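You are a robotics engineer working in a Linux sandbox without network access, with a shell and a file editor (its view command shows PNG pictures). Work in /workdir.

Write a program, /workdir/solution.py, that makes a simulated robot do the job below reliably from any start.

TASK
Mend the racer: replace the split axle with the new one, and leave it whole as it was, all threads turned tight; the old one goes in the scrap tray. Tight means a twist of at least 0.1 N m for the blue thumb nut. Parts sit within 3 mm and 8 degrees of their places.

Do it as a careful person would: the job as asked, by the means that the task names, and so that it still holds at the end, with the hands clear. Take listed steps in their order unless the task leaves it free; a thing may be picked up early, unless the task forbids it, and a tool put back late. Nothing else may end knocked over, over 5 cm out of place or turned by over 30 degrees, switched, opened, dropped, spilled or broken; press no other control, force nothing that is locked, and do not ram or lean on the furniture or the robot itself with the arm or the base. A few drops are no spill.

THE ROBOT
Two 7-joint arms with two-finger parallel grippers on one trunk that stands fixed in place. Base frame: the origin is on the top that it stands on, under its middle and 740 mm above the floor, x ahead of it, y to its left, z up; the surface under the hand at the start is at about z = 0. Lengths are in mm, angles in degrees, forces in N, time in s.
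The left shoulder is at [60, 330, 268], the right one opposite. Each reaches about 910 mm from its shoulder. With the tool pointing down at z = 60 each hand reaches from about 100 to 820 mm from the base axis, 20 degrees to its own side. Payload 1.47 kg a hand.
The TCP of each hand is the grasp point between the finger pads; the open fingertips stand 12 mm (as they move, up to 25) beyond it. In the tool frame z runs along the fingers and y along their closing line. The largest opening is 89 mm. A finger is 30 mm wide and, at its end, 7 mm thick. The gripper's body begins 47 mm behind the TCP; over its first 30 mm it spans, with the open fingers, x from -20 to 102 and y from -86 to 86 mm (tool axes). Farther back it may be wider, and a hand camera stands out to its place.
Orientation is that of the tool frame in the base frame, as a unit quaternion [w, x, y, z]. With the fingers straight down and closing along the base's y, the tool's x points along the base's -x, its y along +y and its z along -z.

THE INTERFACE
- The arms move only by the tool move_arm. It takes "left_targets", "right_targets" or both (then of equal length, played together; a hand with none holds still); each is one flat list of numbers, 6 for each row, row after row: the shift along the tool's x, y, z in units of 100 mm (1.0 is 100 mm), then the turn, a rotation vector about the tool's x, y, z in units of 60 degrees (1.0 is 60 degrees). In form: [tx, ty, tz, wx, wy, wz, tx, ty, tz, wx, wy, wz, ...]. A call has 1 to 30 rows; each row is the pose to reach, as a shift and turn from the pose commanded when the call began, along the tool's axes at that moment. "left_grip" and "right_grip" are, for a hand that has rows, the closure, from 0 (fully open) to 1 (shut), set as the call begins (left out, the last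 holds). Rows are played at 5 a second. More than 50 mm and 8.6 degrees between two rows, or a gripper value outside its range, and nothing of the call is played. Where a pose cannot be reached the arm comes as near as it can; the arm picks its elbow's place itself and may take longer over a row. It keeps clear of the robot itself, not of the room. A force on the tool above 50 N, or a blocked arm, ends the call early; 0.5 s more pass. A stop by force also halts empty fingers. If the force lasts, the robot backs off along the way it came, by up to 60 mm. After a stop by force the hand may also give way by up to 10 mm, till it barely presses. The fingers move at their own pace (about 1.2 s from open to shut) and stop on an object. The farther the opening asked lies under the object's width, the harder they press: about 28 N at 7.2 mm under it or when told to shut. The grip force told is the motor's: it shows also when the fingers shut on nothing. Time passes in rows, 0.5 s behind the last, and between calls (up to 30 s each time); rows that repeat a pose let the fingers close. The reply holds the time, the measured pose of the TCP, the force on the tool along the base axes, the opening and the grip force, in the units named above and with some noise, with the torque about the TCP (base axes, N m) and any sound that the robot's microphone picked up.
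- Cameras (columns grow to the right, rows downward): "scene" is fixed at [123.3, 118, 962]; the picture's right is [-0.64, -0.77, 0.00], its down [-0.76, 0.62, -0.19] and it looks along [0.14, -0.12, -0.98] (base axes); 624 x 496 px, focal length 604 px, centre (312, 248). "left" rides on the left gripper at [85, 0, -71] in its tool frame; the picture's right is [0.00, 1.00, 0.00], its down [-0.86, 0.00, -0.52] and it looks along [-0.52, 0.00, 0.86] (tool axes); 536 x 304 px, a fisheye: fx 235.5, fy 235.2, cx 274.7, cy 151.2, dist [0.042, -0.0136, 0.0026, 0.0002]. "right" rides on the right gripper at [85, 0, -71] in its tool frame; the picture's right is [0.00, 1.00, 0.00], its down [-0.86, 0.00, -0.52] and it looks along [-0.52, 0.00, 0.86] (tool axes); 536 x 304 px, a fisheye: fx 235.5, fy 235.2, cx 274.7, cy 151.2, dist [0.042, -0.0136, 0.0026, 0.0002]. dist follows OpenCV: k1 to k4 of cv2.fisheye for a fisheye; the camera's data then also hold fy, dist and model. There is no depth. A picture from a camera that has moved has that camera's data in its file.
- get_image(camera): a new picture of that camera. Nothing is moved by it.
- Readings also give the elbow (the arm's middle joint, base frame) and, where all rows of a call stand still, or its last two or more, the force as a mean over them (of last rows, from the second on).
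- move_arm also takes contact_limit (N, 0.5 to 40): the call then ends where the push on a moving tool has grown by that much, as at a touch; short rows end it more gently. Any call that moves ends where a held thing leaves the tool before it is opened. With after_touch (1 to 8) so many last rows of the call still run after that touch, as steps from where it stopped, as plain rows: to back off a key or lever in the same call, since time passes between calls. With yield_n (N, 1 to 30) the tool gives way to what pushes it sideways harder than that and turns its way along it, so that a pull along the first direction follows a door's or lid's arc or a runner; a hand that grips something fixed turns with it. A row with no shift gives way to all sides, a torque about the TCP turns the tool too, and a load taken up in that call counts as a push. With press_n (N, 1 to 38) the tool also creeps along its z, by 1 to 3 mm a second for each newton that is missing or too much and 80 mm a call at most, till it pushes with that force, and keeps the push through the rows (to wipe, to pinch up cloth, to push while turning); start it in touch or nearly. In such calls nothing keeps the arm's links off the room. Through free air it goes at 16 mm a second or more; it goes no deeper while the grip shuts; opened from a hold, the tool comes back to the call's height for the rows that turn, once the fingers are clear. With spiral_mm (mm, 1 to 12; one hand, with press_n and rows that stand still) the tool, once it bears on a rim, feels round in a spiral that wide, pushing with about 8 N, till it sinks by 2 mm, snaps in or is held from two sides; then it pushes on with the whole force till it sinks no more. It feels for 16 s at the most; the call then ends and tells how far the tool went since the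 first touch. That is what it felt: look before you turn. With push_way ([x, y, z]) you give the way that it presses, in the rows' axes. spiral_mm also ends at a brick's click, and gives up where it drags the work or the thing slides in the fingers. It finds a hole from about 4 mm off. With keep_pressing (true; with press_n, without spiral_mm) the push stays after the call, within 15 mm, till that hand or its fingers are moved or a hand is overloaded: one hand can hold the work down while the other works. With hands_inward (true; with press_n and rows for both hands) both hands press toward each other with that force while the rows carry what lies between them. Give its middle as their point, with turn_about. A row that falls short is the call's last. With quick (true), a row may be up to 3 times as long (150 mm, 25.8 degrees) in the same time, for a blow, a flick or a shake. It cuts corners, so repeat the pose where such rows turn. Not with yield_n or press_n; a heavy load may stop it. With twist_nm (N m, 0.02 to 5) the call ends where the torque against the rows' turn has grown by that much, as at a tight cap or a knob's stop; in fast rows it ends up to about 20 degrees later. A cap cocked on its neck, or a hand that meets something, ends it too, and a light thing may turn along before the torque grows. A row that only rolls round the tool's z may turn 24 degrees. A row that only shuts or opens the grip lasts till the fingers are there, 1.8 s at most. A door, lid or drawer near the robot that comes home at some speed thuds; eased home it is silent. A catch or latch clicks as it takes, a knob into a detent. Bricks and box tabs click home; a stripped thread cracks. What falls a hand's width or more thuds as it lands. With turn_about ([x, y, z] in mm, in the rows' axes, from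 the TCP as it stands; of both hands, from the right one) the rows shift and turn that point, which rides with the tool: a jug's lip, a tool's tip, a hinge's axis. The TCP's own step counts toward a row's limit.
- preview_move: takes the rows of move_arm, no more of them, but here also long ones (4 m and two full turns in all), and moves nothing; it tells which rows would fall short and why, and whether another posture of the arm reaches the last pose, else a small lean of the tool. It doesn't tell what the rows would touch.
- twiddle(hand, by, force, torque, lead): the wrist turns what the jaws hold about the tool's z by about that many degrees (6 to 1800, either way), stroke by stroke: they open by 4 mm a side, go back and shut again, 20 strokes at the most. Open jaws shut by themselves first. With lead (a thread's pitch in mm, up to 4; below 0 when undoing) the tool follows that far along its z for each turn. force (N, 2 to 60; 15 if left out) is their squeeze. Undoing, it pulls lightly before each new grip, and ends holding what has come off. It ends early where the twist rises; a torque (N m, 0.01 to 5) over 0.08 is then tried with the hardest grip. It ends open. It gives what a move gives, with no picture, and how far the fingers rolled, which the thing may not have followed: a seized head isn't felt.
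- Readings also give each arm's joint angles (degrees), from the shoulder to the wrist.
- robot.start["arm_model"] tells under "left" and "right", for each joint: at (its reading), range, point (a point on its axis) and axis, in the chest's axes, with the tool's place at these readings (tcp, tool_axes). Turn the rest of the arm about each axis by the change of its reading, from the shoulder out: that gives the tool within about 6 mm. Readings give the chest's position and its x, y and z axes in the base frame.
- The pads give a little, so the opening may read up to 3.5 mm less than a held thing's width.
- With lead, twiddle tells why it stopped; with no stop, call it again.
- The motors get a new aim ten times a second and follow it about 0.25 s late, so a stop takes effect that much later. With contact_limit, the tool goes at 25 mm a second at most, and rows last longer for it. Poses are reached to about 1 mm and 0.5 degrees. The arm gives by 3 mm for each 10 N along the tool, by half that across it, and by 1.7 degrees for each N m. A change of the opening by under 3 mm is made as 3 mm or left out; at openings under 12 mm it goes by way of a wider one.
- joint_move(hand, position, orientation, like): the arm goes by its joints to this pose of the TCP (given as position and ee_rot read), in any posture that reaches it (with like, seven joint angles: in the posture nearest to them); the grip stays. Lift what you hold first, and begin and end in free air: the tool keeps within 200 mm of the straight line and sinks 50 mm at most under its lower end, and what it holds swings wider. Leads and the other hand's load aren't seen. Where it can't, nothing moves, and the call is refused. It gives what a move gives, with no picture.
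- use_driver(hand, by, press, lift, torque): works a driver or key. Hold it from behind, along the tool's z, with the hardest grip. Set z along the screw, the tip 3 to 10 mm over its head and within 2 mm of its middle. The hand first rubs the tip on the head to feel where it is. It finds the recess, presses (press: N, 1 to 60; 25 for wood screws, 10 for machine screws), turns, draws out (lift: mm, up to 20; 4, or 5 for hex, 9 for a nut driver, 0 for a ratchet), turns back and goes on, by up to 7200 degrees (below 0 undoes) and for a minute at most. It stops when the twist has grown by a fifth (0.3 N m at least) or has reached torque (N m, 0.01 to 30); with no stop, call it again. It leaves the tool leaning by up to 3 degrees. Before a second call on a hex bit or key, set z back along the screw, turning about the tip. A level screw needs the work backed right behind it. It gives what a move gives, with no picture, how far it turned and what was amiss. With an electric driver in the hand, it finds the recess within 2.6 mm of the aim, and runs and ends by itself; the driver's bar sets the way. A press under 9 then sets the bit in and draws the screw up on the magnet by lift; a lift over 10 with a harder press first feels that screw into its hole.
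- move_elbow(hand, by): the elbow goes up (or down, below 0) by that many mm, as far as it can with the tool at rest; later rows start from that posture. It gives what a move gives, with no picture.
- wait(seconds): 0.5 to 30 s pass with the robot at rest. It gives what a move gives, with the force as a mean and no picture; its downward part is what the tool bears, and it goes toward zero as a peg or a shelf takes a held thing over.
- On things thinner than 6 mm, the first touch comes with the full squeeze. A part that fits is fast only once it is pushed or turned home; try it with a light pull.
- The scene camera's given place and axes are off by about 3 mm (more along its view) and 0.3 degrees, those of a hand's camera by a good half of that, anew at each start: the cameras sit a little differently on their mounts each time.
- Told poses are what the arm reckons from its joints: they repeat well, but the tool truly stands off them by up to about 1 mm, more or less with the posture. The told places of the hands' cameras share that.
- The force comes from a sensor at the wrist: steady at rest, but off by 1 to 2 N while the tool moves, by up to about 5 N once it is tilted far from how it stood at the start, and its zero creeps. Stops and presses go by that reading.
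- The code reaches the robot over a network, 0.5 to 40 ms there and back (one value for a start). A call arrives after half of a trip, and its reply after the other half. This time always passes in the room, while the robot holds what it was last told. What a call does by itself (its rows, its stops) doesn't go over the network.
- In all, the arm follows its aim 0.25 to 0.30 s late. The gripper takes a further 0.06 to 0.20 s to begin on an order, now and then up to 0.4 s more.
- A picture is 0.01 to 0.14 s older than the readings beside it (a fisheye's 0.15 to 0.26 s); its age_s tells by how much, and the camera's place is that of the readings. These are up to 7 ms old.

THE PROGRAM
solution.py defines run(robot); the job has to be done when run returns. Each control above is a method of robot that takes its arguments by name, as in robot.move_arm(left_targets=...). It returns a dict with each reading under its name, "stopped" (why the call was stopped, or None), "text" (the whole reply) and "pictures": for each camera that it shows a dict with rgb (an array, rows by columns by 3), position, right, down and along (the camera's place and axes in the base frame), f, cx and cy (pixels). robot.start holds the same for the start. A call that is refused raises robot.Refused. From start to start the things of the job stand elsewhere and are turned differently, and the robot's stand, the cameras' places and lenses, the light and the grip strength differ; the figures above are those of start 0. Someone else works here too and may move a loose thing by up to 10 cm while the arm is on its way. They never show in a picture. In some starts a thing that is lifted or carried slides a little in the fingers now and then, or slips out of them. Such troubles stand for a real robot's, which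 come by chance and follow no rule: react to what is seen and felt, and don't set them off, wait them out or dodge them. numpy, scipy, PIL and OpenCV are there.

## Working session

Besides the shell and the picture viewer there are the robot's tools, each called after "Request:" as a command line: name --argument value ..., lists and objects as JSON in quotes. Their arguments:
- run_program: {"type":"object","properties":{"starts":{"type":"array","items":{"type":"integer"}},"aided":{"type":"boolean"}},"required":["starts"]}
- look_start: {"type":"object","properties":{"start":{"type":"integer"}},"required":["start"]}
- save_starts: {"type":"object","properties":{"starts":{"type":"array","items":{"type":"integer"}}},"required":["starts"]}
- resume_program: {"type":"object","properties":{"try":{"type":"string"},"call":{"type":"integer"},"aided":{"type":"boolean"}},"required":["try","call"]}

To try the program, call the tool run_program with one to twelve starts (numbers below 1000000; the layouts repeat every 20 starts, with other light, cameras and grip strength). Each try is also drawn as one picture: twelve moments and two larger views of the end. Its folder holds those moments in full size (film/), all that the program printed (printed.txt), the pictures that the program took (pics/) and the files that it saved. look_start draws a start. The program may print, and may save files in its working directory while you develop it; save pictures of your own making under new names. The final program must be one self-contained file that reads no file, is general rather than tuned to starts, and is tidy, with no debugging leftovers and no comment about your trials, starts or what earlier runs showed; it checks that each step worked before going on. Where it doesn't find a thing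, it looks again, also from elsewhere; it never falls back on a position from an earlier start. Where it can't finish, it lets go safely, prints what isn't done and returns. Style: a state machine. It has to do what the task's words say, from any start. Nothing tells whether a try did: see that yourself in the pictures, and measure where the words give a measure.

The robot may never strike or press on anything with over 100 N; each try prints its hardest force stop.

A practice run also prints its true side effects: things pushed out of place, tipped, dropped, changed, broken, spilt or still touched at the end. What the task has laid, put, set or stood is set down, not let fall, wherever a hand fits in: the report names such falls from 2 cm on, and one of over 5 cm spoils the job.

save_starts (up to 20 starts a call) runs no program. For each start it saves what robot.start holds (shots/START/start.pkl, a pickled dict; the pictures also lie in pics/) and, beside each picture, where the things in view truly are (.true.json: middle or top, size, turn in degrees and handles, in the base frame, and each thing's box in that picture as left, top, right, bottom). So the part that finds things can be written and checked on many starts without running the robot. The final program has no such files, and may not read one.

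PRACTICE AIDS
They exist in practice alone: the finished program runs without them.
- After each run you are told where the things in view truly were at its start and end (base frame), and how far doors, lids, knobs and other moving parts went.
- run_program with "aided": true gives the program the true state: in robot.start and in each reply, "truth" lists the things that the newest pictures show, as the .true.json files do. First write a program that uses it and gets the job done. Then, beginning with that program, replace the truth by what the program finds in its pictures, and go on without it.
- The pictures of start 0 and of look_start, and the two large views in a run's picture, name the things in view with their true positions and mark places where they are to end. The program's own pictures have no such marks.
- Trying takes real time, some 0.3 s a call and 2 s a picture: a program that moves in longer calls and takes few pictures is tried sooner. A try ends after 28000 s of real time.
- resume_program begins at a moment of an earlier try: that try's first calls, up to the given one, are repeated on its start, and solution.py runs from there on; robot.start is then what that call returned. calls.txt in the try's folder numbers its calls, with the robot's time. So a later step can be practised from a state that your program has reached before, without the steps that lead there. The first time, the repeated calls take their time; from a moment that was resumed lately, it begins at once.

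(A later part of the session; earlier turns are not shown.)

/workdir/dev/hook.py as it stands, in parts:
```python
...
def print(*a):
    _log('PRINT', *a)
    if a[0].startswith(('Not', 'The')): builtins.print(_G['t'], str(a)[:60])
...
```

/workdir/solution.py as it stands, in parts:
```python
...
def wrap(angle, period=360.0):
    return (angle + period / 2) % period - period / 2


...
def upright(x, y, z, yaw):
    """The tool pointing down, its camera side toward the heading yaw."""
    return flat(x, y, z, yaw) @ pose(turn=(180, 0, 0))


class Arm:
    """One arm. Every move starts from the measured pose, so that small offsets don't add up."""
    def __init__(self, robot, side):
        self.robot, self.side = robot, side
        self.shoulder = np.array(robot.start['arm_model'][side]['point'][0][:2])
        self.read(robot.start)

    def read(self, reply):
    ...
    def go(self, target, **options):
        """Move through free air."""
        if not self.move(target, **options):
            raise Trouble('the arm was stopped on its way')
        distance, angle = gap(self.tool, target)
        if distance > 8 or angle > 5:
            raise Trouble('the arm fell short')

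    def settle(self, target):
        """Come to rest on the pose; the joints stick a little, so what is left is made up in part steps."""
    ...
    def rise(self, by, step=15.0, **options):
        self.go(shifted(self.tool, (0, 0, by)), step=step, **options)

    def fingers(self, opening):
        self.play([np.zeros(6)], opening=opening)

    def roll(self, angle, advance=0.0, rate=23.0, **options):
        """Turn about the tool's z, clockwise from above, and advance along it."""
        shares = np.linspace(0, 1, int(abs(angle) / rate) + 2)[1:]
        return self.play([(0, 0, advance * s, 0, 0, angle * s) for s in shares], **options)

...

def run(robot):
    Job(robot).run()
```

Request:
run_program --starts '[110,111,112,113,114,115,116,117,118,119,122,125]'

```text
start 110: the program ran to its end; ended at 896 s after 537 calls; force stops 0; side effects: none; picture: runs/033_start110/film.png
truly, at the start (base frame, mm): narrow axle middle [230.0, -22.0, 29.0], turned -90.0 degrees; new axle middle [283.0, -352.0, 26.0], turned -121.0 degrees; green racer body middle [230.0, -67.0, 54.0], turned -90.0 degrees; white racer wing middle [230.0, -147.0, 62.0], turned -90.0 degrees; blue thumb nut middle [230.0, -46.0, 63.0], turned -90.0 degrees; blue thumb nut middle [230.0, -124.0, 68.0], turned -90.0 degrees; split axle middle [230.0, -142.0, 29.0], turned -90.0 degrees; scrap tray top [295.0, 155.0, 12.0], turned -90.0 degrees; racer leaflet middle [547.0, -43.0, 133.0], turned -91.0 degrees; scrap tray middle [295.0, 155.0, 23.0], turned -90.0 degrees; racer chassis middle [230.0, -80.0, 44.0], turned -90.0 degrees; racer repair kit board middle [275.0, -80.0, 14.0], turned -90.0 degrees; red t-shirt middle [383.0, 401.0, 32.0], its own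 corners (two of the hem, then the upper outer ends) [[304.0, 396.0, 1.0], [376.0, 406.0, 1.0], [432.0, 303.0, 1.0], [328.0, 478.0, 1.0]], the middle of its top edge [466.0, 379.0, 5.0], 20% lying open
truly, at the end (base frame, mm): narrow axle middle [231.0, -22.0, 29.0], turned -91.0 degrees; new axle middle [230.0, -143.0, 29.0], turned -90.0 degrees; green racer body middle [231.0, -67.0, 54.0], turned -91.0 degrees; white racer wing middle [230.0, -147.0, 62.0], turned -91.0 degrees; blue thumb nut middle [231.0, -46.0, 63.0], turned 94.0 degrees; blue thumb nut middle [230.0, -124.0, 68.0], turned -44.0 degrees; split axle middle [297.0, 155.0, 30.0], turned -90.0 degrees; scrap tray top [295.0, 155.0, 12.0], turned -90.0 degrees; racer chassis middle [230.0, -80.0, 44.0], turned -91.0 degrees; racer repair kit board middle [275.0, -80.0, 14.0], turned -90.0 degrees; red t-shirt middle [383.0, 401.0, 32.0], its own corners (two of the hem, then the upper outer ends) [[304.0, 396.0, 1.0], [376.0, 406.0, 1.0], [432.0, 303.0, 1.0], [328.0, 478.0, 1.0]], the middle of its top edge [466.0, 379.0, 5.0], 20% lying open; racer leaflet middle [547.0, -43.0, 133.0], turned -91.0 degrees; scrap tray middle [295.0, 155.0, 23.0], turned -90.0 degrees; blue plug middle [137.0, 612.0, 6.0], turned -90.0 degrees; blue plug middle [137.0, 658.0, 6.0], turned -90.0 degrees
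grasp: the fingers met something on their way to the body
The racer is whole again with its new axle and tight nuts; the split axle is in the scrap tray.

start 111: the program ran to its end; ended at 1077 s after 633 calls; force stops 0; side effects: none; picture: runs/033_start111/film.png
truly, at the start (base frame, mm): narrow axle middle [230.0, -22.0, 29.0], turned -90.0 degrees; new axle middle [220.0, -295.0, 26.0], turned -4.0 degrees; green racer body middle [230.0, -66.0, 54.0], turned -90.0 degrees; white racer wing middle [230.0, -146.0, 62.0], turned -90.0 degrees; blue thumb nut middle [230.0, -46.0, 63.0], turned -90.0 degrees; blue thumb nut middle [230.0, -124.0, 68.0], turned -90.0 degrees; split axle middle [230.0, -142.0, 29.0], turned -90.0 degrees; scrap tray top [295.0, 155.0, 12.0], turned -90.0 degrees; racer leaflet middle [552.0, -73.0, 133.0], turned -91.0 degrees; scrap tray middle [295.0, 155.0, 23.0], turned -90.0 degrees; racer repair kit board middle [275.0, -80.0, 14.0], turned -90.0 degrees; racer chassis middle [230.0, -80.0, 44.0], turned -90.0 degrees; red t-shirt middle [383.0, 401.0, 32.0], its own corners (two of the hem, then the upper outer ends) [[304.0, 397.0, 1.0], [376.0, 406.0, 1.0], [432.0, 303.0, 1.0], [328.0, 478.0, 1.0]], the middle of its top edge [466.0, 380.0, 5.0], 20% lying open
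truly, at the end (base frame, mm): narrow axle middle [231.0, -22.0, 29.0], turned -91.0 degrees; new axle middle [231.0, -142.0, 29.0], turned 90.0 degrees; green racer body middle [231.0, -67.0, 54.0], turned -91.0 degrees; white racer wing middle [230.0, -146.0, 62.0], turned -91.0 degrees; blue thumb nut middle [231.0, -46.0, 63.0], turned -34.0 degrees; blue thumb nut middle [230.0, -124.0, 68.0], turned -46.0 degrees; split axle middle [295.0, 156.0, 30.0], turned -90.0 degrees; scrap tray top [295.0, 155.0, 12.0], turned -90.0 degrees; racer chassis middle [230.0, -80.0, 44.0], turned -91.0 degrees; racer repair kit board middle [275.0, -80.0, 14.0], turned -90.0 degrees; red t-shirt middle [383.0, 401.0, 32.0], its own corners (two of the hem, then the upper outer ends) [[304.0, 397.0, 1.0], [376.0, 406.0, 1.0], [432.0, 303.0, 1.0], [328.0, 478.0, 1.0]], the middle of its top edge [466.0, 380.0, 5.0], 20% lying open; racer leaflet middle [552.0, -73.0, 133.0], turned -91.0 degrees; scrap tray middle [295.0, 155.0, 23.0], turned -90.0 degrees; blue plug middle [137.0, 612.0, 6.0], turned -90.0 degrees; blue plug middle [137.0, 658.0, 6.0], turned -90.0 degrees
lay_aside: the front nut did not come to rest where it should
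grasp: the fingers missed the front nut
seat: the arm was stopped on its way
The racer is whole again with its new axle and tight nuts; the split axle is in the scrap tray.

start 112: the program ran to its end; ended at 937 s after 576 calls; force stops 0; side effects: none; picture: runs/033_start112/film.png
truly, at the start (base frame, mm): narrow axle middle [230.0, -22.0, 29.0], turned -90.0 degrees; new axle middle [240.0, -265.0, 26.0], turned -90.0 degrees; green racer body middle [230.0, -66.0, 54.0], turned -90.0 degrees; white racer wing middle [230.0, -146.0, 62.0], turned -90.0 degrees; blue thumb nut middle [230.0, -46.0, 63.0], turned -90.0 degrees; blue thumb nut middle [230.0, -124.0, 68.0], turned -90.0 degrees; split axle middle [230.0, -142.0, 29.0], turned -90.0 degrees; scrap tray top [295.0, 155.0, 12.0], turned -90.0 degrees; scrap tray middle [295.0, 155.0, 23.0], turned -90.0 degrees; racer leaflet middle [540.0, -93.0, 133.0], turned -87.0 degrees; racer chassis middle [230.0, -80.0, 44.0], turned -90.0 degrees; racer repair kit board middle [275.0, -80.0, 14.0], turned -90.0 degrees; red t-shirt middle [383.0, 401.0, 32.0], its own corners (two of the hem, then the upper outer ends) [[304.0, 397.0, 1.0], [376.0, 406.0, 1.0], [432.0, 303.0, 1.0], [328.0, 478.0, 1.0]], the middle of its top edge [466.0, 380.0, 5.0], 20% lying open
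truly, at the end (base frame, mm): narrow axle middle [230.0, -22.0, 29.0], turned -90.0 degrees; new axle middle [229.0, -142.0, 29.0], turned -90.0 degrees; green racer body middle [230.0, -67.0, 54.0], turned -90.0 degrees; white racer wing middle [230.0, -147.0, 62.0], turned -89.0 degrees; blue thumb nut middle [230.0, -46.0, 63.0], turned -49.0 degrees; blue thumb nut middle [229.0, -124.0, 68.0], turned -50.0 degrees; split axle middle [296.0, 156.0, 30.0], turned -91.0 degrees; scrap tray top [295.0, 156.0, 12.0], turned -90.0 degrees; racer chassis middle [230.0, -80.0, 44.0], turned -91.0 degrees; racer repair kit board middle [275.0, -80.0, 14.0], turned -90.0 degrees; red t-shirt middle [383.0, 401.0, 32.0], its own corners (two of the hem, then the upper outer ends) [[304.0, 397.0, 1.0], [376.0, 406.0, 1.0], [432.0, 303.0, 1.0], [328.0, 478.0, 1.0]], the middle of its top edge [466.0, 380.0, 5.0], 20% lying open; racer leaflet middle [540.0, -93.0, 133.0], turned -87.0 degrees; scrap tray middle [295.0, 156.0, 23.0], turned -90.0 degrees
lay_aside: the arm was stopped on its way
The racer is whole again with its new axle and tight nuts; the split axle is in the scrap tray.

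start 113: the program ran to its end; ended at 759 s after 458 calls; force stops 0; side effects: none; picture: runs/033_start113/film.png
truly, at the start (base frame, mm): narrow axle middle [230.0, -22.0, 29.0], turned -90.0 degrees; new axle middle [242.0, -323.0, 26.0], turned 177.0 degrees; green racer body middle [230.0, -66.0, 54.0], turned -90.0 degrees; white racer wing middle [230.0, -146.0, 62.0], turned -90.0 degrees; blue thumb nut middle [230.0, -46.0, 63.0], turned -90.0 degrees; blue thumb nut middle [230.0, -124.0, 68.0], turned -90.0 degrees; split axle middle [230.0, -142.0, 29.0], turned -90.0 degrees; scrap tray top [295.0, 155.0, 12.0], turned -90.0 degrees; racer leaflet middle [547.0, -36.0, 133.0], turned -90.0 degrees; scrap tray middle [295.0, 155.0, 23.0], turned -90.0 degrees; racer chassis middle [230.0, -80.0, 44.0], turned -90.0 degrees; racer repair kit board middle [275.0, -80.0, 14.0], turned -90.0 degrees; red t-shirt middle [383.0, 401.0, 32.0], its own corners (two of the hem, then the upper outer ends) [[304.0, 397.0, 1.0], [376.0, 406.0, 1.0], [432.0, 303.0, 1.0], [328.0, 478.0, 1.0]], the middle of its top edge [466.0, 380.0, 5.0], 20% lying open
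truly, at the end (base frame, mm): narrow axle middle [230.0, -23.0, 29.0], turned -90.0 degrees; new axle middle [230.0, -143.0, 29.0], turned -91.0 degrees; green racer body middle [230.0, -68.0, 54.0], turned -91.0 degrees; white racer wing middle [229.0, -147.0, 62.0], turned -91.0 degrees; blue thumb nut middle [231.0, -46.0, 63.0], turned 27.0 degrees; blue thumb nut middle [230.0, -124.0, 68.0], turned -47.0 degrees; split axle middle [297.0, 155.0, 30.0], turned -90.0 degrees; scrap tray top [295.0, 155.0, 12.0], turned -90.0 degrees; racer chassis middle [230.0, -80.0, 44.0], turned -91.0 degrees; racer repair kit board middle [275.0, -80.0, 14.0], turned -90.0 degrees; red t-shirt middle [383.0, 401.0, 32.0], its own corners (two of the hem, then the upper outer ends) [[304.0, 397.0, 1.0], [376.0, 406.0, 1.0], [432.0, 303.0, 1.0], [328.0, 478.0, 1.0]], the middle of its top edge [466.0, 380.0, 5.0], 20% lying open; racer leaflet middle [547.0, -36.0, 133.0], turned -90.0 degrees; scrap tray middle [295.0, 155.0, 23.0], turned -90.0 degrees
The racer is whole again with its new axle and tight nuts; the split axle is in the scrap tray.

start 114: the program ran to its end; ended at 745 s after 464 calls; force stops 0; side effects: none; picture: runs/033_start114/film.png
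truly, at the start (base frame, mm): narrow axle middle [230.0, -22.0, 29.0], turned -90.0 degrees; new axle middle [240.0, -265.0, 26.0], turned -90.0 degrees; green racer body middle [230.0, -66.0, 54.0], turned -90.0 degrees; white racer wing middle [230.0, -146.0, 62.0], turned -90.0 degrees; blue thumb nut middle [230.0, -46.0, 63.0], turned -90.0 degrees; blue thumb nut middle [230.0, -124.0, 68.0], turned -90.0 degrees; split axle middle [230.0, -142.0, 29.0], turned -90.0 degrees; scrap tray top [295.0, 155.0, 12.0], turned -90.0 degrees; racer leaflet middle [524.0, -144.0, 133.0], turned -90.0 degrees; scrap tray middle [295.0, 155.0, 23.0], turned -90.0 degrees; racer chassis middle [230.0, -80.0, 44.0], turned -90.0 degrees; racer repair kit board middle [275.0, -80.0, 14.0], turned -90.0 degrees; red t-shirt middle [383.0, 401.0, 32.0], its own corners (two of the hem, then the upper outer ends) [[304.0, 397.0, 1.0], [376.0, 406.0, 1.0], [432.0, 303.0, 1.0], [328.0, 478.0, 1.0]], the middle of its top edge [466.0, 380.0, 5.0], 20% lying open
truly, at the end (base frame, mm): narrow axle middle [230.0, -22.0, 29.0], turned -91.0 degrees; new axle middle [229.0, -142.0, 29.0], turned -90.0 degrees; green racer body middle [230.0, -67.0, 54.0], turned -91.0 degrees; white racer wing middle [229.0, -146.0, 62.0], turned -90.0 degrees; blue thumb nut middle [230.0, -46.0, 63.0], turned -43.0 degrees; blue thumb nut middle [229.0, -124.0, 68.0], turned -36.0 degrees; split axle middle [295.0, 154.0, 30.0], turned -91.0 degrees; scrap tray top [295.0, 155.0, 12.0], turned -90.0 degrees; racer chassis middle [230.0, -80.0, 44.0], turned -91.0 degrees; racer repair kit board middle [275.0, -80.0, 14.0], turned -90.0 degrees; racer leaflet middle [524.0, -144.0, 133.0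], turned -90.0 degrees; red t-shirt middle [383.0, 401.0, 32.0], its own corners (two of the hem, then the upper outer ends) [[304.0, 397.0, 1.0], [376.0, 406.0, 1.0], [432.0, 303.0, 1.0], [328.0, 478.0, 1.0]], the middle of its top edge [466.0, 380.0, 5.0], 20% lying open; scrap tray middle [295.0, 155.0, 23.0], turned -90.0 degrees; blue plug middle [137.0, 612.0, 6.0], turned -90.0 degrees; blue plug middle [137.0, 658.0, 6.0], turned -90.0 degrees
The racer is whole again with its new axle and tight nuts; the split axle is in the scrap tray.

start 115: the program ran to its end; ended at 818 s after 494 calls; force stops 0; side effects: none; picture: runs/033_start115/film.png
truly, at the start (base frame, mm): narrow axle middle [280.0, 28.0, 29.0], turned -90.0 degrees; new axle middle [316.0, -292.0, 26.0], turned 92.0 degrees; green racer body middle [280.0, -16.0, 54.0], turned -90.0 degrees; white racer wing middle [280.0, -96.0, 62.0], turned -90.0 degrees; blue thumb nut middle [280.0, 4.0, 63.0], turned -90.0 degrees; blue thumb nut middle [280.0, -74.0, 68.0], turned -90.0 degrees; split axle middle [280.0, -92.0, 29.0], turned -90.0 degrees; scrap tray top [345.0, 205.0, 12.0], turned -90.0 degrees; scrap tray middle [345.0, 205.0, 23.0], turned -90.0 degrees; racer leaflet middle [589.0, -18.0, 133.0], turned -87.0 degrees; racer chassis middle [280.0, -30.0, 44.0], turned -90.0 degrees; racer repair kit board middle [325.0, -30.0, 14.0], turned -90.0 degrees; red t-shirt middle [433.0, 451.0, 32.0], its own corners (two of the hem, then the upper outer ends) [[354.0, 447.0, 1.0], [426.0, 456.0, 1.0], [482.0, 353.0, 1.0], [378.0, 528.0, 1.0]], the middle of its top edge [516.0, 430.0, 5.0], 20% lying open
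truly, at the end (base frame, mm): narrow axle middle [280.0, 28.0, 29.0], turned -90.0 degrees; new axle middle [280.0, -92.0, 29.0], turned 89.0 degrees; green racer body middle [280.0, -16.0, 54.0], turned -90.0 degrees; white racer wing middle [280.0, -96.0, 62.0], turned -89.0 degrees; blue thumb nut middle [280.0, 4.0, 63.0], turned 165.0 degrees; blue thumb nut middle [279.0, -74.0, 68.0], turned 36.0 degrees; split axle middle [346.0, 204.0, 30.0], turned -89.0 degrees; scrap tray top [345.0, 206.0, 12.0], turned -90.0 degrees; racer chassis middle [280.0, -30.0, 44.0], turned -91.0 degrees; racer repair kit board middle [325.0, -30.0, 14.0], turned -90.0 degrees; red t-shirt middle [433.0, 451.0, 32.0], its own corners (two of the hem, then the upper outer ends) [[354.0, 447.0, 1.0], [426.0, 456.0, 1.0], [482.0, 353.0, 1.0], [378.0, 528.0, 1.0]], the middle of its top edge [516.0, 430.0, 5.0], 20% lying open; racer leaflet middle [589.0, -18.0, 133.0], turned -87.0 degrees; scrap tray middle [345.0, 206.0, 23.0], turned -90.0 degrees; blue plug middle [187.0, 662.0, 6.0], turned -90.0 degrees; blue plug middle [187.0, 708.0, 6.0], turned -90.0 degrees
The racer is whole again with its new axle and tight nuts; the split axle is in the scrap tray.

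start 116: the program ran to its end; ended at 840 s after 507 calls; force stops 0; side effects: none; picture: runs/033_start116/film.png
truly, at the start (base frame, mm): narrow axle middle [230.0, -72.0, 29.0], turned -90.0 degrees; new axle middle [236.0, -411.0, 26.0], turned -146.0 degrees; green racer body middle [230.0, -117.0, 54.0], turned -90.0 degrees; white racer wing middle [230.0, -197.0, 62.0], turned -90.0 degrees; blue thumb nut middle [230.0, -96.0, 63.0], turned -90.0 degrees; blue thumb nut middle [230.0, -174.0, 68.0], turned -90.0 degrees; split axle middle [230.0, -192.0, 29.0], turned -90.0 degrees; scrap tray top [295.0, 105.0, 12.0], turned -90.0 degrees; racer leaflet middle [544.0, -43.0, 133.0], turned -91.0 degrees; scrap tray middle [295.0, 105.0, 23.0], turned -90.0 degrees; racer chassis middle [230.0, -130.0, 44.0], turned -90.0 degrees; racer repair kit board middle [275.0, -130.0, 14.0], turned -90.0 degrees
truly, at the end (base frame, mm): narrow axle middle [231.0, -72.0, 29.0], turned -90.0 degrees; new axle middle [230.0, -192.0, 29.0], turned -91.0 degrees; green racer body middle [230.0, -116.0, 54.0], turned -91.0 degrees; white racer wing middle [229.0, -196.0, 62.0], turned -91.0 degrees; blue thumb nut middle [230.0, -96.0, 63.0], turned -2.0 degrees; blue thumb nut middle [230.0, -174.0, 68.0], turned 152.0 degrees; split axle middle [296.0, 104.0, 30.0], turned -90.0 degrees; scrap tray top [295.0, 105.0, 12.0], turned -90.0 degrees; racer chassis middle [230.0, -130.0, 44.0], turned -90.0 degrees; racer repair kit board middle [275.0, -130.0, 14.0], turned -90.0 degrees; red t-shirt middle [383.0, 351.0, 32.0], its own corners (two of the hem, then the upper outer ends) [[304.0, 346.0, 1.0], [376.0, 356.0, 1.0],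 [432.0, 253.0, 1.0], [328.0, 428.0, 1.0]], the middle of its top edge [466.0, 329.0, 5.0], 20% lying open; scrap tray middle [295.0, 105.0, 23.0], turned -90.0 degrees; racer leaflet middle [544.0, -43.0, 133.0], turned -91.0 degrees
The racer is whole again with its new axle and tight nuts; the split axle is in the scrap tray.

start 117: the program ran to its end; ended at 813 s after 487 calls; force stops 0; side effects: none; picture: runs/033_start117/film.png
truly, at the start (base frame, mm): narrow axle middle [230.0, -22.0, 29.0], turned -90.0 degrees; new axle middle [268.0, -361.0, 26.0], turned 45.0 degrees; green racer body middle [230.0, -66.0, 54.0], turned -90.0 degrees; white racer wing middle [230.0, -146.0, 62.0], turned -90.0 degrees; blue thumb nut middle [230.0, -46.0, 63.0], turned -90.0 degrees; blue thumb nut middle [230.0, -124.0, 68.0], turned -90.0 degrees; split axle middle [230.0, -142.0, 29.0], turned -90.0 degrees; scrap tray top [295.0, 155.0, 12.0], turned -90.0 degrees; racer leaflet middle [548.0, -74.0, 133.0], turned -86.0 degrees; scrap tray middle [295.0, 155.0, 23.0], turned -90.0 degrees; racer repair kit board middle [275.0, -80.0, 14.0], turned -90.0 degrees; racer chassis middle [230.0, -80.0, 44.0], turned -90.0 degrees
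truly, at the end (base frame, mm): narrow axle middle [229.0, -22.0, 29.0], turned -90.0 degrees; new axle middle [230.0, -141.0, 29.0], turned 90.0 degrees; green racer body middle [229.0, -66.0, 54.0], turned -90.0 degrees; white racer wing middle [230.0, -147.0, 62.0], turned -90.0 degrees; blue thumb nut middle [230.0, -46.0, 63.0], turned 97.0 degrees; blue thumb nut middle [230.0, -124.0, 68.0], turned -55.0 degrees; split axle middle [296.0, 154.0, 30.0], turned -90.0 degrees; scrap tray top [295.0, 156.0, 12.0], turned -90.0 degrees; racer chassis middle [230.0, -80.0, 44.0], turned -90.0 degrees; racer repair kit board middle [275.0, -80.0, 14.0], turned -90.0 degrees; red t-shirt middle [383.0, 401.0, 32.0], its own corners (two of the hem, then the upper outer ends) [[304.0, 397.0, 1.0], [376.0, 406.0, 1.0], [432.0, 303.0, 1.0], [328.0, 478.0, 1.0]], the middle of its top edge [466.0, 380.0, 5.0], 20% lying open; racer leaflet middle [548.0, -74.0, 133.0], turned -86.0 degrees; scrap tray middle [295.0, 156.0, 23.0], turned -90.0 degrees; blue plug middle [137.0, 612.0, 6.0], turned -90.0 degrees; blue plug middle [137.0, 658.0, 6.0], turned -90.0 degrees
The racer is whole again with its new axle and tight nuts; the split axle is in the scrap tray.

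start 118: the program ran to its end; ended at 776 s after 467 calls; force stops 0; side effects: none; picture: runs/033_start118/film.png
truly, at the start (base frame, mm): narrow axle middle [230.0, -22.0, 29.0], turned -90.0 degrees; new axle middle [301.0, -341.0, 26.0], turned 20.0 degrees; green racer body middle [230.0, -66.0, 54.0], turned -90.0 degrees; white racer wing middle [230.0, -146.0, 62.0], turned -90.0 degrees; blue thumb nut middle [230.0, -46.0, 63.0], turned -90.0 degrees; blue thumb nut middle [230.0, -124.0, 68.0], turned -90.0 degrees; split axle middle [230.0, -142.0, 29.0], turned -90.0 degrees; scrap tray top [295.0, 155.0, 12.0], turned -90.0 degrees; racer leaflet middle [547.0, -2.0, 133.0], turned -88.0 degrees; scrap tray middle [295.0, 155.0, 23.0], turned -90.0 degrees; racer chassis middle [230.0, -80.0, 44.0], turned -90.0 degrees; racer repair kit board middle [275.0, -80.0, 14.0], turned -90.0 degrees; red t-shirt middle [383.0, 401.0, 32.0], its own corners (two of the hem, then the upper outer ends) [[304.0, 397.0, 1.0], [376.0, 406.0, 1.0], [432.0, 303.0, 1.0], [328.0, 478.0, 1.0]], the middle of its top edge [466.0, 380.0, 5.0], 20% lying open
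truly, at the end (base frame, mm): narrow axle middle [231.0, -22.0, 29.0], turned -90.0 degrees; new axle middle [231.0, -142.0, 29.0], turned 89.0 degrees; green racer body middle [230.0, -66.0, 54.0], turned -90.0 degrees; white racer wing middle [230.0, -145.0, 62.0], turned -89.0 degrees; blue thumb nut middle [231.0, -46.0, 63.0], turned 100.0 degrees; blue thumb nut middle [230.0, -124.0, 68.0], turned -66.0 degrees; split axle middle [296.0, 155.0, 30.0], turned -90.0 degrees; scrap tray top [295.0, 155.0, 12.0], turned -90.0 degrees; racer chassis middle [230.0, -80.0, 44.0], turned -91.0 degrees; racer repair kit board middle [275.0, -80.0, 14.0], turned -90.0 degrees; red t-shirt middle [383.0, 401.0, 32.0], its own corners (two of the hem, then the upper outer ends) [[304.0, 397.0, 1.0], [376.0, 406.0, 1.0], [432.0, 303.0, 1.0], [328.0, 478.0, 1.0]], the middle of its top edge [466.0, 380.0, 5.0], 20% lying open; racer leaflet middle [547.0, -2.0, 133.0], turned -88.0 degrees; scrap tray middle [295.0, 155.0, 23.0], turned -90.0 degrees; blue plug middle [137.0, 612.0, 6.0], turned -90.0 degrees; blue plug middle [137.0, 658.0, 6.0], turned -90.0 degrees
The racer is whole again with its new axle and tight nuts; the split axle is in the scrap tray.

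start 119: the program ran to its end; ended at 856 s after 526 calls; force stops 0; side effects: none; picture: runs/033_start119/film.png
truly, at the start (base frame, mm): narrow axle middle [230.0, -22.0, 29.0], turned -90.0 degrees; new axle middle [240.0, -265.0, 26.0], turned -90.0 degrees; green racer body middle [230.0, -66.0, 54.0], turned -90.0 degrees; white racer wing middle [230.0, -146.0, 62.0], turned -90.0 degrees; blue thumb nut middle [230.0, -46.0, 63.0], turned -90.0 degrees; blue thumb nut middle [230.0, -124.0, 68.0], turned -90.0 degrees; split axle middle [230.0, -142.0, 29.0], turned -90.0 degrees; scrap tray top [295.0, 155.0, 12.0], turned -90.0 degrees; racer leaflet middle [541.0, -149.0, 133.0], turned -84.0 degrees; scrap tray middle [295.0, 155.0, 23.0], turned -90.0 degrees; racer repair kit board middle [275.0, -80.0, 14.0], turned -90.0 degrees; racer chassis middle [230.0, -80.0, 44.0], turned -90.0 degrees; red t-shirt middle [383.0, 401.0, 32.0], its own corners (two of the hem, then the upper outer ends) [[304.0, 397.0, 1.0], [376.0, 406.0, 1.0], [432.0, 303.0, 1.0], [328.0, 478.0, 1.0]], the middle of its top edge [466.0, 380.0, 5.0], 20% lying open
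truly, at the end (base frame, mm): narrow axle middle [231.0, -22.0, 29.0], turned -91.0 degrees; new axle middle [230.0, -142.0, 29.0], turned -90.0 degrees; green racer body middle [230.0, -67.0, 54.0], turned -91.0 degrees; white racer wing middle [229.0, -147.0, 62.0], turned -92.0 degrees; blue thumb nut middle [231.0, -46.0, 63.0], turned -46.0 degrees; blue thumb nut middle [230.0, -124.0, 68.0], turned -64.0 degrees; split axle middle [297.0, 154.0, 30.0], turned -91.0 degrees; scrap tray top [295.0, 155.0, 12.0], turned -90.0 degrees; racer chassis middle [230.0, -80.0, 44.0], turned -91.0 degrees; racer repair kit board middle [275.0, -80.0, 14.0], turned -90.0 degrees; red t-shirt middle [383.0, 401.0, 32.0], its own corners (two of the hem, then the upper outer ends) [[304.0, 397.0, 1.0], [376.0, 406.0, 1.0], [432.0, 303.0, 1.0], [328.0, 478.0, 1.0]], the middle of its top edge [466.0, 380.0, 5.0], 20% lying open; racer leaflet middle [541.0, -149.0, 133.0], turned -84.0 degrees; scrap tray middle [295.0, 155.0, 23.0], turned -90.0 degrees
grasp: the fingers missed the rear nut
The racer is whole again with its new axle and tight nuts; the split axle is in the scrap tray.

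start 122: the program ran to its end; ended at 798 s after 477 calls; force stops 0; side effects: none; picture: runs/033_start122/film.png
truly, at the start (base frame, mm): narrow axle middle [230.0, -122.0, 29.0], turned -90.0 degrees; new axle middle [299.0, -420.0, 26.0], turned 49.0 degrees; green racer body middle [230.0, -167.0, 54.0], turned -90.0 degrees; white racer wing middle [230.0, -247.0, 62.0], turned -90.0 degrees; blue thumb nut middle [230.0, -146.0, 63.0], turned -90.0 degrees; blue thumb nut middle [230.0, -224.0, 68.0], turned -90.0 degrees; split axle middle [230.0, -242.0, 29.0], turned -90.0 degrees; scrap tray top [295.0, 55.0, 12.0], turned -90.0 degrees; racer leaflet middle [555.0, -198.0, 133.0], turned -87.0 degrees; scrap tray middle [295.0, 55.0, 23.0], turned -90.0 degrees; racer repair kit board middle [275.0, -180.0, 14.0], turned -90.0 degrees; racer chassis middle [230.0, -180.0, 44.0], turned -90.0 degrees; red t-shirt middle [383.0, 301.0, 32.0], its own corners (two of the hem, then the upper outer ends) [[304.0, 296.0, 1.0], [376.0, 306.0, 1.0], [432.0, 203.0, 1.0], [328.0, 378.0, 1.0]], the middle of its top edge [466.0, 279.0, 5.0], 20% lying open
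truly, at the end (base frame, mm): narrow axle middle [231.0, -122.0, 29.0], turned -91.0 degrees; new axle middle [230.0, -243.0, 29.0], turned 89.0 degrees; green racer body middle [230.0, -167.0, 54.0], turned -90.0 degrees; white racer wing middle [231.0, -247.0, 62.0], turned -89.0 degrees; blue thumb nut middle [231.0, -146.0, 63.0], turned -76.0 degrees; blue thumb nut middle [230.0, -224.0, 68.0], turned 107.0 degrees; split axle middle [296.0, 54.0, 30.0], turned -90.0 degrees; scrap tray top [295.0, 55.0, 12.0], turned -90.0 degrees; racer chassis middle [230.0, -180.0, 44.0], turned -91.0 degrees; racer repair kit board middle [275.0, -180.0, 14.0], turned -90.0 degrees; racer leaflet middle [555.0, -198.0, 133.0], turned -87.0 degrees; scrap tray middle [295.0, 55.0, 23.0], turned -90.0 degrees; red t-shirt middle [383.0, 301.0, 32.0], its own corners (two of the hem, then the upper outer ends) [[304.0, 296.0, 1.0], [376.0, 306.0, 1.0], [432.0, 203.0, 1.0], [328.0, 378.0, 1.0]], the middle of its top edge [466.0, 279.0, 5.0], 20% lying open
The racer is whole again with its new axle and tight nuts; the split axle is in the scrap tray.

start 125: the program ran to its end; ended at 757 s after 465 calls; force stops 0; side effects: none; picture: runs/033_start125/film.png
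truly, at the start (base frame, mm): narrow axle middle [280.0, -72.0, 29.0], turned -90.0 degrees; new axle middle [311.0, -392.0, 26.0], turned -135.0 degrees; green racer body middle [280.0, -116.0, 54.0], turned -90.0 degrees; white racer wing middle [280.0, -196.0, 62.0], turned -90.0 degrees; blue thumb nut middle [280.0, -96.0, 63.0], turned -90.0 degrees; blue thumb nut middle [280.0, -174.0, 68.0], turned -90.0 degrees; split axle middle [280.0, -192.0, 29.0], turned -90.0 degrees; scrap tray top [345.0, 105.0, 12.0], turned -90.0 degrees; racer chassis middle [280.0, -130.0, 44.0], turned -90.0 degrees; scrap tray middle [345.0, 105.0, 23.0], turned -90.0 degrees; racer repair kit board middle [325.0, -130.0, 14.0], turned -90.0 degrees; racer leaflet middle [603.0, -182.0, 133.0], turned -90.0 degrees
truly, at the end (base frame, mm): narrow axle middle [282.0, -72.0, 29.0], turned -91.0 degrees; new axle middle [280.0, -192.0, 29.0], turned -90.0 degrees; green racer body middle [280.0, -117.0, 54.0], turned -90.0 degrees; white racer wing middle [281.0, -197.0, 62.0], turned -89.0 degrees; blue thumb nut middle [281.0, -96.0, 63.0], turned 68.0 degrees; blue thumb nut middle [280.0, -174.0, 68.0], turned -33.0 degrees; split axle middle [346.0, 104.0, 30.0], turned -90.0 degrees; scrap tray top [345.0, 105.0, 12.0], turned -90.0 degrees; racer chassis middle [280.0, -130.0, 44.0], turned -91.0 degrees; racer repair kit board middle [325.0, -130.0, 14.0], turned -90.0 degrees; racer leaflet middle [603.0, -182.0, 133.0], turned -90.0 degrees; scrap tray middle [345.0, 105.0, 23.0], turned -90.0 degrees; red t-shirt middle [433.0, 351.0, 32.0], its own corners (two of the hem, then the upper outer ends) [[354.0, 347.0, 1.0], [426.0, 356.0, 1.0], [482.0, 253.0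, 1.0], [378.0, 428.0, 1.0]], the middle of its top edge [516.0, 330.0, 5.0], 20% lying open; blue plug middle [187.0, 562.0, 6.0], turned -90.0 degrees; blue plug middle [187.0, 608.0, 6.0], turned -90.0 degrees; green plug middle [190.0, 672.0, 6.0], turned -90.0 degrees
The racer is whole again with its new axle and tight nuts; the split axle is in the scrap tray.
```

```bash
cd /workdir && python - <<'P'
s=open('solution_033.py').read()
s=s[:s.index('def run(robot):')]
s=s.replace("self.shoulder = np.array(robot.start['arm_model'][side]['point'][0][:2])","self.shoulder = np.array([60.,-330.])")
s+='''
def run(robot):
    arm = Arm(robot, 'right')
    def truth():
        T = robot.get_image(camera='right')['truth']
        nuts = sorted([t for t in T if 'thumb' in t['name']], key=lambda t: t['centre'][1])
        return nuts, [t for t in T if 'chassis' in t['name']]
    nuts, ch = truth()
    for nut in nuts:
        x, y, z = nut['centre']
        def yaw():
            n, c = truth()
            n = min(n, key=lambda t: abs(t['centre'][1] - y))
            return round(wrap(n['yaw'] - (c[0]['yaw'] if c else np.nan)), 1)
        arm.go(upright(x, y, 125, 90), opening=42, rest=2)
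        arm.settle(upright(x, y, z + 20.8, 90))
        y0 = yaw(); arm.fingers(15.3); log = []
        for _ in range(25):
            arm.roll(1.5, rest=3); log.append(arm.twist)
            if len(log) > 1 and np.mean(log[-2:]) >= 0.115: break
        y1 = yaw(); back = []
        for _ in range(22):
            arm.roll(-2, rest=2); back.append(arm.twist)
        print('nut z', z, 'yaw before', y0, 'under load', y1, 'load', log[-3:], '| undo peak', min(back), 'yaw', yaw())
        arm.fingers(42); arm.rise(40)
'''
open('solution.py','w').write(s)
P
tail -n 2 runs/033_start113/calls.txt runs/033_start111/calls.txt runs/033_start122/calls.txt
```

```text
==> runs/033_start113/calls.txt <==
457 755.8 s get_image
458 758.8 s move_arm

==> runs/033_start111/calls.txt <==
632 1074.0 s get_image
633 1077.2 s move_arm

==> runs/033_start122/calls.txt <==
476 795.2 s get_image
477 798.3 s move_arm
```

Request:
resume_program --try "033_start113" --call 458 --aided true

```text
start 113: the program ran to its end; ended at 836 s after 70 calls; force stops 0; side effects: none; picture: runs/034_start113/film.png
truly, at the start (base frame, mm): narrow axle middle [230.0, -22.0, 29.0], turned -90.0 degrees; new axle middle [242.0, -323.0, 26.0], turned 177.0 degrees; green racer body middle [230.0, -66.0, 54.0], turned -90.0 degrees; white racer wing middle [230.0, -146.0, 62.0], turned -90.0 degrees; blue thumb nut middle [230.0, -46.0, 63.0], turned -90.0 degrees; blue thumb nut middle [230.0, -124.0, 68.0], turned -90.0 degrees; split axle middle [230.0, -142.0, 29.0], turned -90.0 degrees; scrap tray top [295.0, 155.0, 12.0], turned -90.0 degrees; racer leaflet middle [547.0, -36.0, 133.0], turned -90.0 degrees; scrap tray middle [295.0, 155.0, 23.0], turned -90.0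 degrees; racer chassis middle [230.0, -80.0, 44.0], turned -90.0 degrees; racer repair kit board middle [275.0, -80.0, 14.0], turned -90.0 degrees; red t-shirt middle [383.0, 401.0, 32.0], its own corners (two of the hem, then the upper outer ends) [[304.0, 397.0, 1.0], [376.0, 406.0, 1.0], [432.0, 303.0, 1.0], [328.0, 478.0, 1.0]], the middle of its top edge [466.0, 380.0, 5.0], 20% lying open
truly, at the end (base frame, mm): narrow axle middle [230.0, -23.0, 29.0], turned -90.0 degrees; new axle middle [231.0, -143.0, 29.0], turned -90.0 degrees; green racer body middle [230.0, -67.0, 54.0], turned -90.0 degrees; white racer wing middle [230.0, -147.0, 62.0], turned -90.0 degrees; blue thumb nut middle [231.0, -46.0, 63.0], turned 55.0 degrees; blue thumb nut middle [231.0, -124.0, 68.0], turned -6.0 degrees; split axle middle [297.0, 155.0, 30.0], turned -90.0 degrees; scrap tray top [295.0, 155.0, 12.0], turned -90.0 degrees; racer chassis middle [231.0, -80.0, 44.0], turned -90.0 degrees; racer repair kit board middle [275.0, -80.0, 14.0], turned -90.0 degrees; scrap tray middle [295.0, 155.0, 23.0], turned -90.0 degrees; racer leaflet middle [547.0, -36.0, 133.0], turned -90.0 degrees; red t-shirt middle [383.0, 401.0, 32.0], its own corners (two of the hem, then the upper outer ends) [[304.0, 397.0, 1.0], [376.0, 406.0, 1.0], [432.0, 303.0, 1.0], [328.0, 478.0, 1.0]], the middle of its top edge [466.0, 380.0, 5.0], 20% lying open
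nut z 68.0 yaw before 44.0 under load 43.0 load [0.13, 0.14] | undo peak -0.18 yaw 83.0
nut z 63.0 yaw before 117.0 under load 117.0 load [0.21, 0.16] | undo peak -0.17 yaw 145.0
```

Request:
resume_program --try "033_start122" --call 477 --aided true

```text
start 122: the program ran to its end; ended at 874 s after 69 calls; force stops 0; side effects: none; picture: runs/035_start122/film.png
truly, at the start (base frame, mm): narrow axle middle [230.0, -122.0, 29.0], turned -90.0 degrees; new axle middle [299.0, -420.0, 26.0], turned 49.0 degrees; green racer body middle [230.0, -167.0, 54.0], turned -90.0 degrees; white racer wing middle [230.0, -247.0, 62.0], turned -90.0 degrees; blue thumb nut middle [230.0, -146.0, 63.0], turned -90.0 degrees; blue thumb nut middle [230.0, -224.0, 68.0], turned -90.0 degrees; split axle middle [230.0, -242.0, 29.0], turned -90.0 degrees; scrap tray top [295.0, 55.0, 12.0], turned -90.0 degrees; racer leaflet middle [555.0, -198.0, 133.0], turned -87.0 degrees; scrap tray middle [295.0, 55.0, 23.0], turned -90.0 degrees; racer repair kit board middle [275.0, -180.0, 14.0], turned -90.0 degrees; racer chassis middle [230.0, -180.0, 44.0], turned -90.0 degrees; red t-shirt middle [383.0, 301.0, 32.0], its own corners (two of the hem, then the upper outer ends) [[304.0, 296.0, 1.0], [376.0, 306.0, 1.0], [432.0, 203.0, 1.0], [328.0, 378.0, 1.0]], the middle of its top edge [466.0, 279.0, 5.0], 20% lying open
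truly, at the end (base frame, mm): narrow axle middle [230.0, -122.0, 29.0], turned -90.0 degrees; new axle middle [231.0, -243.0, 29.0], turned 90.0 degrees; green racer body middle [230.0, -167.0, 54.0], turned -89.0 degrees; white racer wing middle [232.0, -247.0, 62.0], turned -88.0 degrees; blue thumb nut middle [231.0, -146.0, 63.0], turned -34.0 degrees; blue thumb nut middle [231.0, -224.0, 68.0], turned 145.0 degrees; split axle middle [296.0, 54.0, 30.0], turned -90.0 degrees; scrap tray top [295.0, 55.0, 12.0], turned -90.0 degrees; racer chassis middle [231.0, -180.0, 44.0], turned -90.0 degrees; racer repair kit board middle [275.0, -180.0, 14.0], turned -90.0 degrees; scrap tray middle [295.0, 55.0, 23.0], turned -90.0 degrees; racer leaflet middle [555.0, -198.0, 133.0], turned -87.0 degrees; red t-shirt middle [383.0, 301.0, 32.0], its own corners (two of the hem, then the upper outer ends) [[304.0, 296.0, 1.0], [376.0, 306.0, 1.0], [432.0, 203.0, 1.0], [328.0, 378.0, 1.0]], the middle of its top edge [466.0, 279.0, 5.0], 20% lying open
nut z 68.0 yaw before -162.0 under load -164.0 load [0.2, 0.21] | undo peak -0.16 yaw -126.0
nut z 63.0 yaw before 15.0 under load 14.0 load [0.18, 0.21] | undo peak -0.16 yaw 56.0
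```

Request:
resume_program --try "033_start111" --call 633 --aided true

```text
start 111: the program ran to its end; ended at 1157 s after 72 calls; force stops 0; side effects: none; picture: runs/036_start111/film.png
truly, at the start (base frame, mm): narrow axle middle [230.0, -22.0, 29.0], turned -90.0 degrees; new axle middle [220.0, -295.0, 26.0], turned -4.0 degrees; green racer body middle [230.0, -66.0, 54.0], turned -90.0 degrees; white racer wing middle [230.0, -146.0, 62.0], turned -90.0 degrees; blue thumb nut middle [230.0, -46.0, 63.0], turned -90.0 degrees; blue thumb nut middle [230.0, -124.0, 68.0], turned -90.0 degrees; split axle middle [230.0, -142.0, 29.0], turned -90.0 degrees; scrap tray top [295.0, 155.0, 12.0], turned -90.0 degrees; racer leaflet middle [552.0, -73.0, 133.0], turned -91.0 degrees; scrap tray middle [295.0, 155.0, 23.0], turned -90.0 degrees; racer repair kit board middle [275.0, -80.0, 14.0], turned -90.0 degrees; racer chassis middle [230.0, -80.0, 44.0], turned -90.0 degrees; red t-shirt middle [383.0, 401.0, 32.0], its own corners (two of the hem, then the upper outer ends) [[304.0, 397.0, 1.0], [376.0, 406.0, 1.0], [432.0, 303.0, 1.0], [328.0, 478.0, 1.0]], the middle of its top edge [466.0, 380.0, 5.0], 20% lying open
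truly, at the end (base frame, mm): narrow axle middle [231.0, -22.0, 29.0], turned -90.0 degrees; new axle middle [232.0, -142.0, 29.0], turned 90.0 degrees; green racer body middle [231.0, -67.0, 54.0], turned -90.0 degrees; white racer wing middle [231.0, -146.0, 62.0], turned -90.0 degrees; blue thumb nut middle [231.0, -46.0, 63.0], turned -5.0 degrees; blue thumb nut middle [231.0, -124.0, 68.0], turned -5.0 degrees; split axle middle [295.0, 156.0, 30.0], turned -90.0 degrees; scrap tray top [295.0, 155.0, 12.0], turned -90.0 degrees; racer chassis middle [231.0, -80.0, 44.0], turned -90.0 degrees; racer repair kit board middle [275.0, -80.0, 14.0], turned -90.0 degrees; scrap tray middle [295.0, 155.0, 23.0], turned -90.0 degrees; racer leaflet middle [552.0, -73.0, 133.0], turned -91.0 degrees; red t-shirt middle [383.0, 401.0, 32.0], its own corners (two of the hem, then the upper outer ends) [[304.0, 397.0, 1.0], [376.0, 406.0, 1.0], [432.0, 303.0, 1.0], [328.0, 478.0, 1.0]], the middle of its top edge [466.0, 380.0, 5.0], 20% lying open; blue plug middle [137.0, 612.0, 6.0], turned -90.0 degrees; blue plug middle [137.0, 658.0, 6.0], turned -90.0 degrees
nut z 68.0 yaw before 45.0 under load 44.0 load [0.21, 0.24] | undo peak -0.25 yaw 85.0
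nut z 63.0 yaw before 57.0 under load 57.0 load [0.19, 0.15] | undo peak -0.26 yaw 85.0
```

```bash
cd /workdir && cp solution_033.py solution.py && cmp solution.py runs/033_start113/solution.py && echo restored; for s in 110 111 112 119; do echo "== $s"; grep -n "wait" runs/033_start$s/calls.txt; ls runs/033_start$s/pics | grep png | tr '\n' ' ' | sed 's/_right.png//g' | cut -c1-700; echo; done; cat dev/mont.py | head -20
```

```text
restored
== 110
287:287 447.4 s wait
000_left.png 000 000_scene.png 008_scene.png 010 013 015 018 020 024 029 035 038 115 117 119 191 193 196 220 222 225 249 251 253 262 276 278 280 282 287 301 307 314 317 321 337 341 343 345 347 350 353 356 358 361 363 365 367 371 374 382 387 398 400 404 417 422 438 440 444 453 458 515 517 521 533 538 587 589 

== 111
83:83 140.8 s wait
132:132 233.7 s wait
363:363 593.0 s wait
000_left.png 000 000_scene.png 008_scene.png 010 013 015 018 020 024 032 035 037 111 114 116 119 121 123 126 128 131 134 136 138 141 143 168 170 172 175 177 179 182 184 187 189 192 194 196 198 226 228 231 297 299 301 325 327 329 349 351 353 362 375 377 380 382 386 404 415 417 419 426 432 434 436 439 442 444 446 452 459 461 468 473 481 483 487 494 499 511 513 517 530 535 546 548 552 563 568 620 622 627 635 640 686 688 

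== 112
198:198 314.5 s wait
000_left.png 000 000_scene.png 008_scene.png 010 013 015 018 020 024 038 041 043 119 121 124 189 191 194 214 216 218 240 242 244 247 249 251 252_scene.png 255 257 259 261 264 266 268 270 272 276 278 280 282 284 287 310 312 314 327 340 342 345 347 351 360 365 377 382 386 394 399 407 409 414 424 429 477 479 483 491 497 549 552 556 569 574 627 629 

== 119
344:344 504.2 s wait
000_left.png 000 000_scene.png 008_scene.png 010 013 015 018 020 024 033 035 038 112 114 117 185 187 190 211 213 216 240 242 245 253 267 269 271 274 278 290 296 308 310 314 322 327 336 338 342 351 355 366 369 373 396 399 401 403 405 407 410 413 415 418 420 422 425 427 429 445 451 503 505 509 517 522 575 577 

import sys, pickle, numpy as np, cv2
from PIL import Image
def load(f):
    if f.endswith('.pkl'): return pickle.load(open(f,'rb'))['pic']['rgb']
    return np.array(Image.open(f).convert('RGB'))
out, scale, cols = sys.argv[1], float(sys.argv[2]), int(sys.argv[3])
ims=[]
for f in sys.argv[4:]:
    crop=None
    if ':' in f: f,c=f.split(':'); crop=[int(v) for v in c.split(',')]
    im=load(f)
    if crop: im=im[crop[1]:crop[3],crop[0]:crop[2]]
    im=cv2.resize(im,None,fx=scale,fy=scale,interpolation=cv2.INTER_CUBIC if scale>=1 else cv2.INTER_AREA)
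    cv2.putText(im,'/'.join(f.split('/')[-3:])[-40:],(4,14),0,0.45,(255,255,0),1)
    ims.append(im)
H=max(i.shape[0] for i in ims); W=max(i.shape[1] for i in ims)
ims=[np.pad(i,((0,H-i.shape[0]),(0,W-i.shape[1]),(0,0))) for i in ims]
while len(ims)%cols: ims.append(np.zeros_like(ims[0]))
Image.fromarray(np.vstack([np.hstack(ims[k:k+cols]) for k in range(0,len(ims),cols)])).save(out)
```

```bash
cd /workdir && python - <<'P'
import glob,subprocess
sel=[]
for s,waits in ((110,[287]),(111,[83,132,363]),(112,[198]),(119,[344])):
    d=f'runs/033_start{s}'
    calls=[l.split() for l in open(d+'/calls.txt')]
    imgs=[int(c[0]) for c in calls if c[-1]=='get_image']
    pics=[p for p in sorted(glob.glob(d+'/pics/*.png')) if '/000_' not in p]
    assert len(pics)==len(imgs),(len(pics),len(imgs))
    for w in waits:
        k=sum(i<w for i in imgs)
        sel+= [pics[k-1],pics[k],pics[k+3]]
print(sel)
subprocess.run(['python','dev/mont.py','pics/troubles033.png','0.8','3',*sel])
P
```

```text
['runs/033_start110/pics/321_right.png', 'runs/033_start110/pics/337_right.png', 'runs/033_start110/pics/345_right.png', 'runs/033_start111/pics/037_right.png', 'runs/033_start111/pics/111_right.png', 'runs/033_start111/pics/119_right.png', 'runs/033_start111/pics/143_right.png', 'runs/033_start111/pics/168_right.png', 'runs/033_start111/pics/175_right.png', 'runs/033_start111/pics/404_right.png', 'runs/033_start111/pics/415_right.png', 'runs/033_start111/pics/426_right.png', 'runs/033_start112/pics/218_right.png', 'runs/033_start112/pics/240_right.png', 'runs/033_start112/pics/247_right.png', 'runs/033_start119/pics/373_right.png', 'runs/033_start119/pics/396_right.png', 'runs/033_start119/pics/403_right.png']
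```

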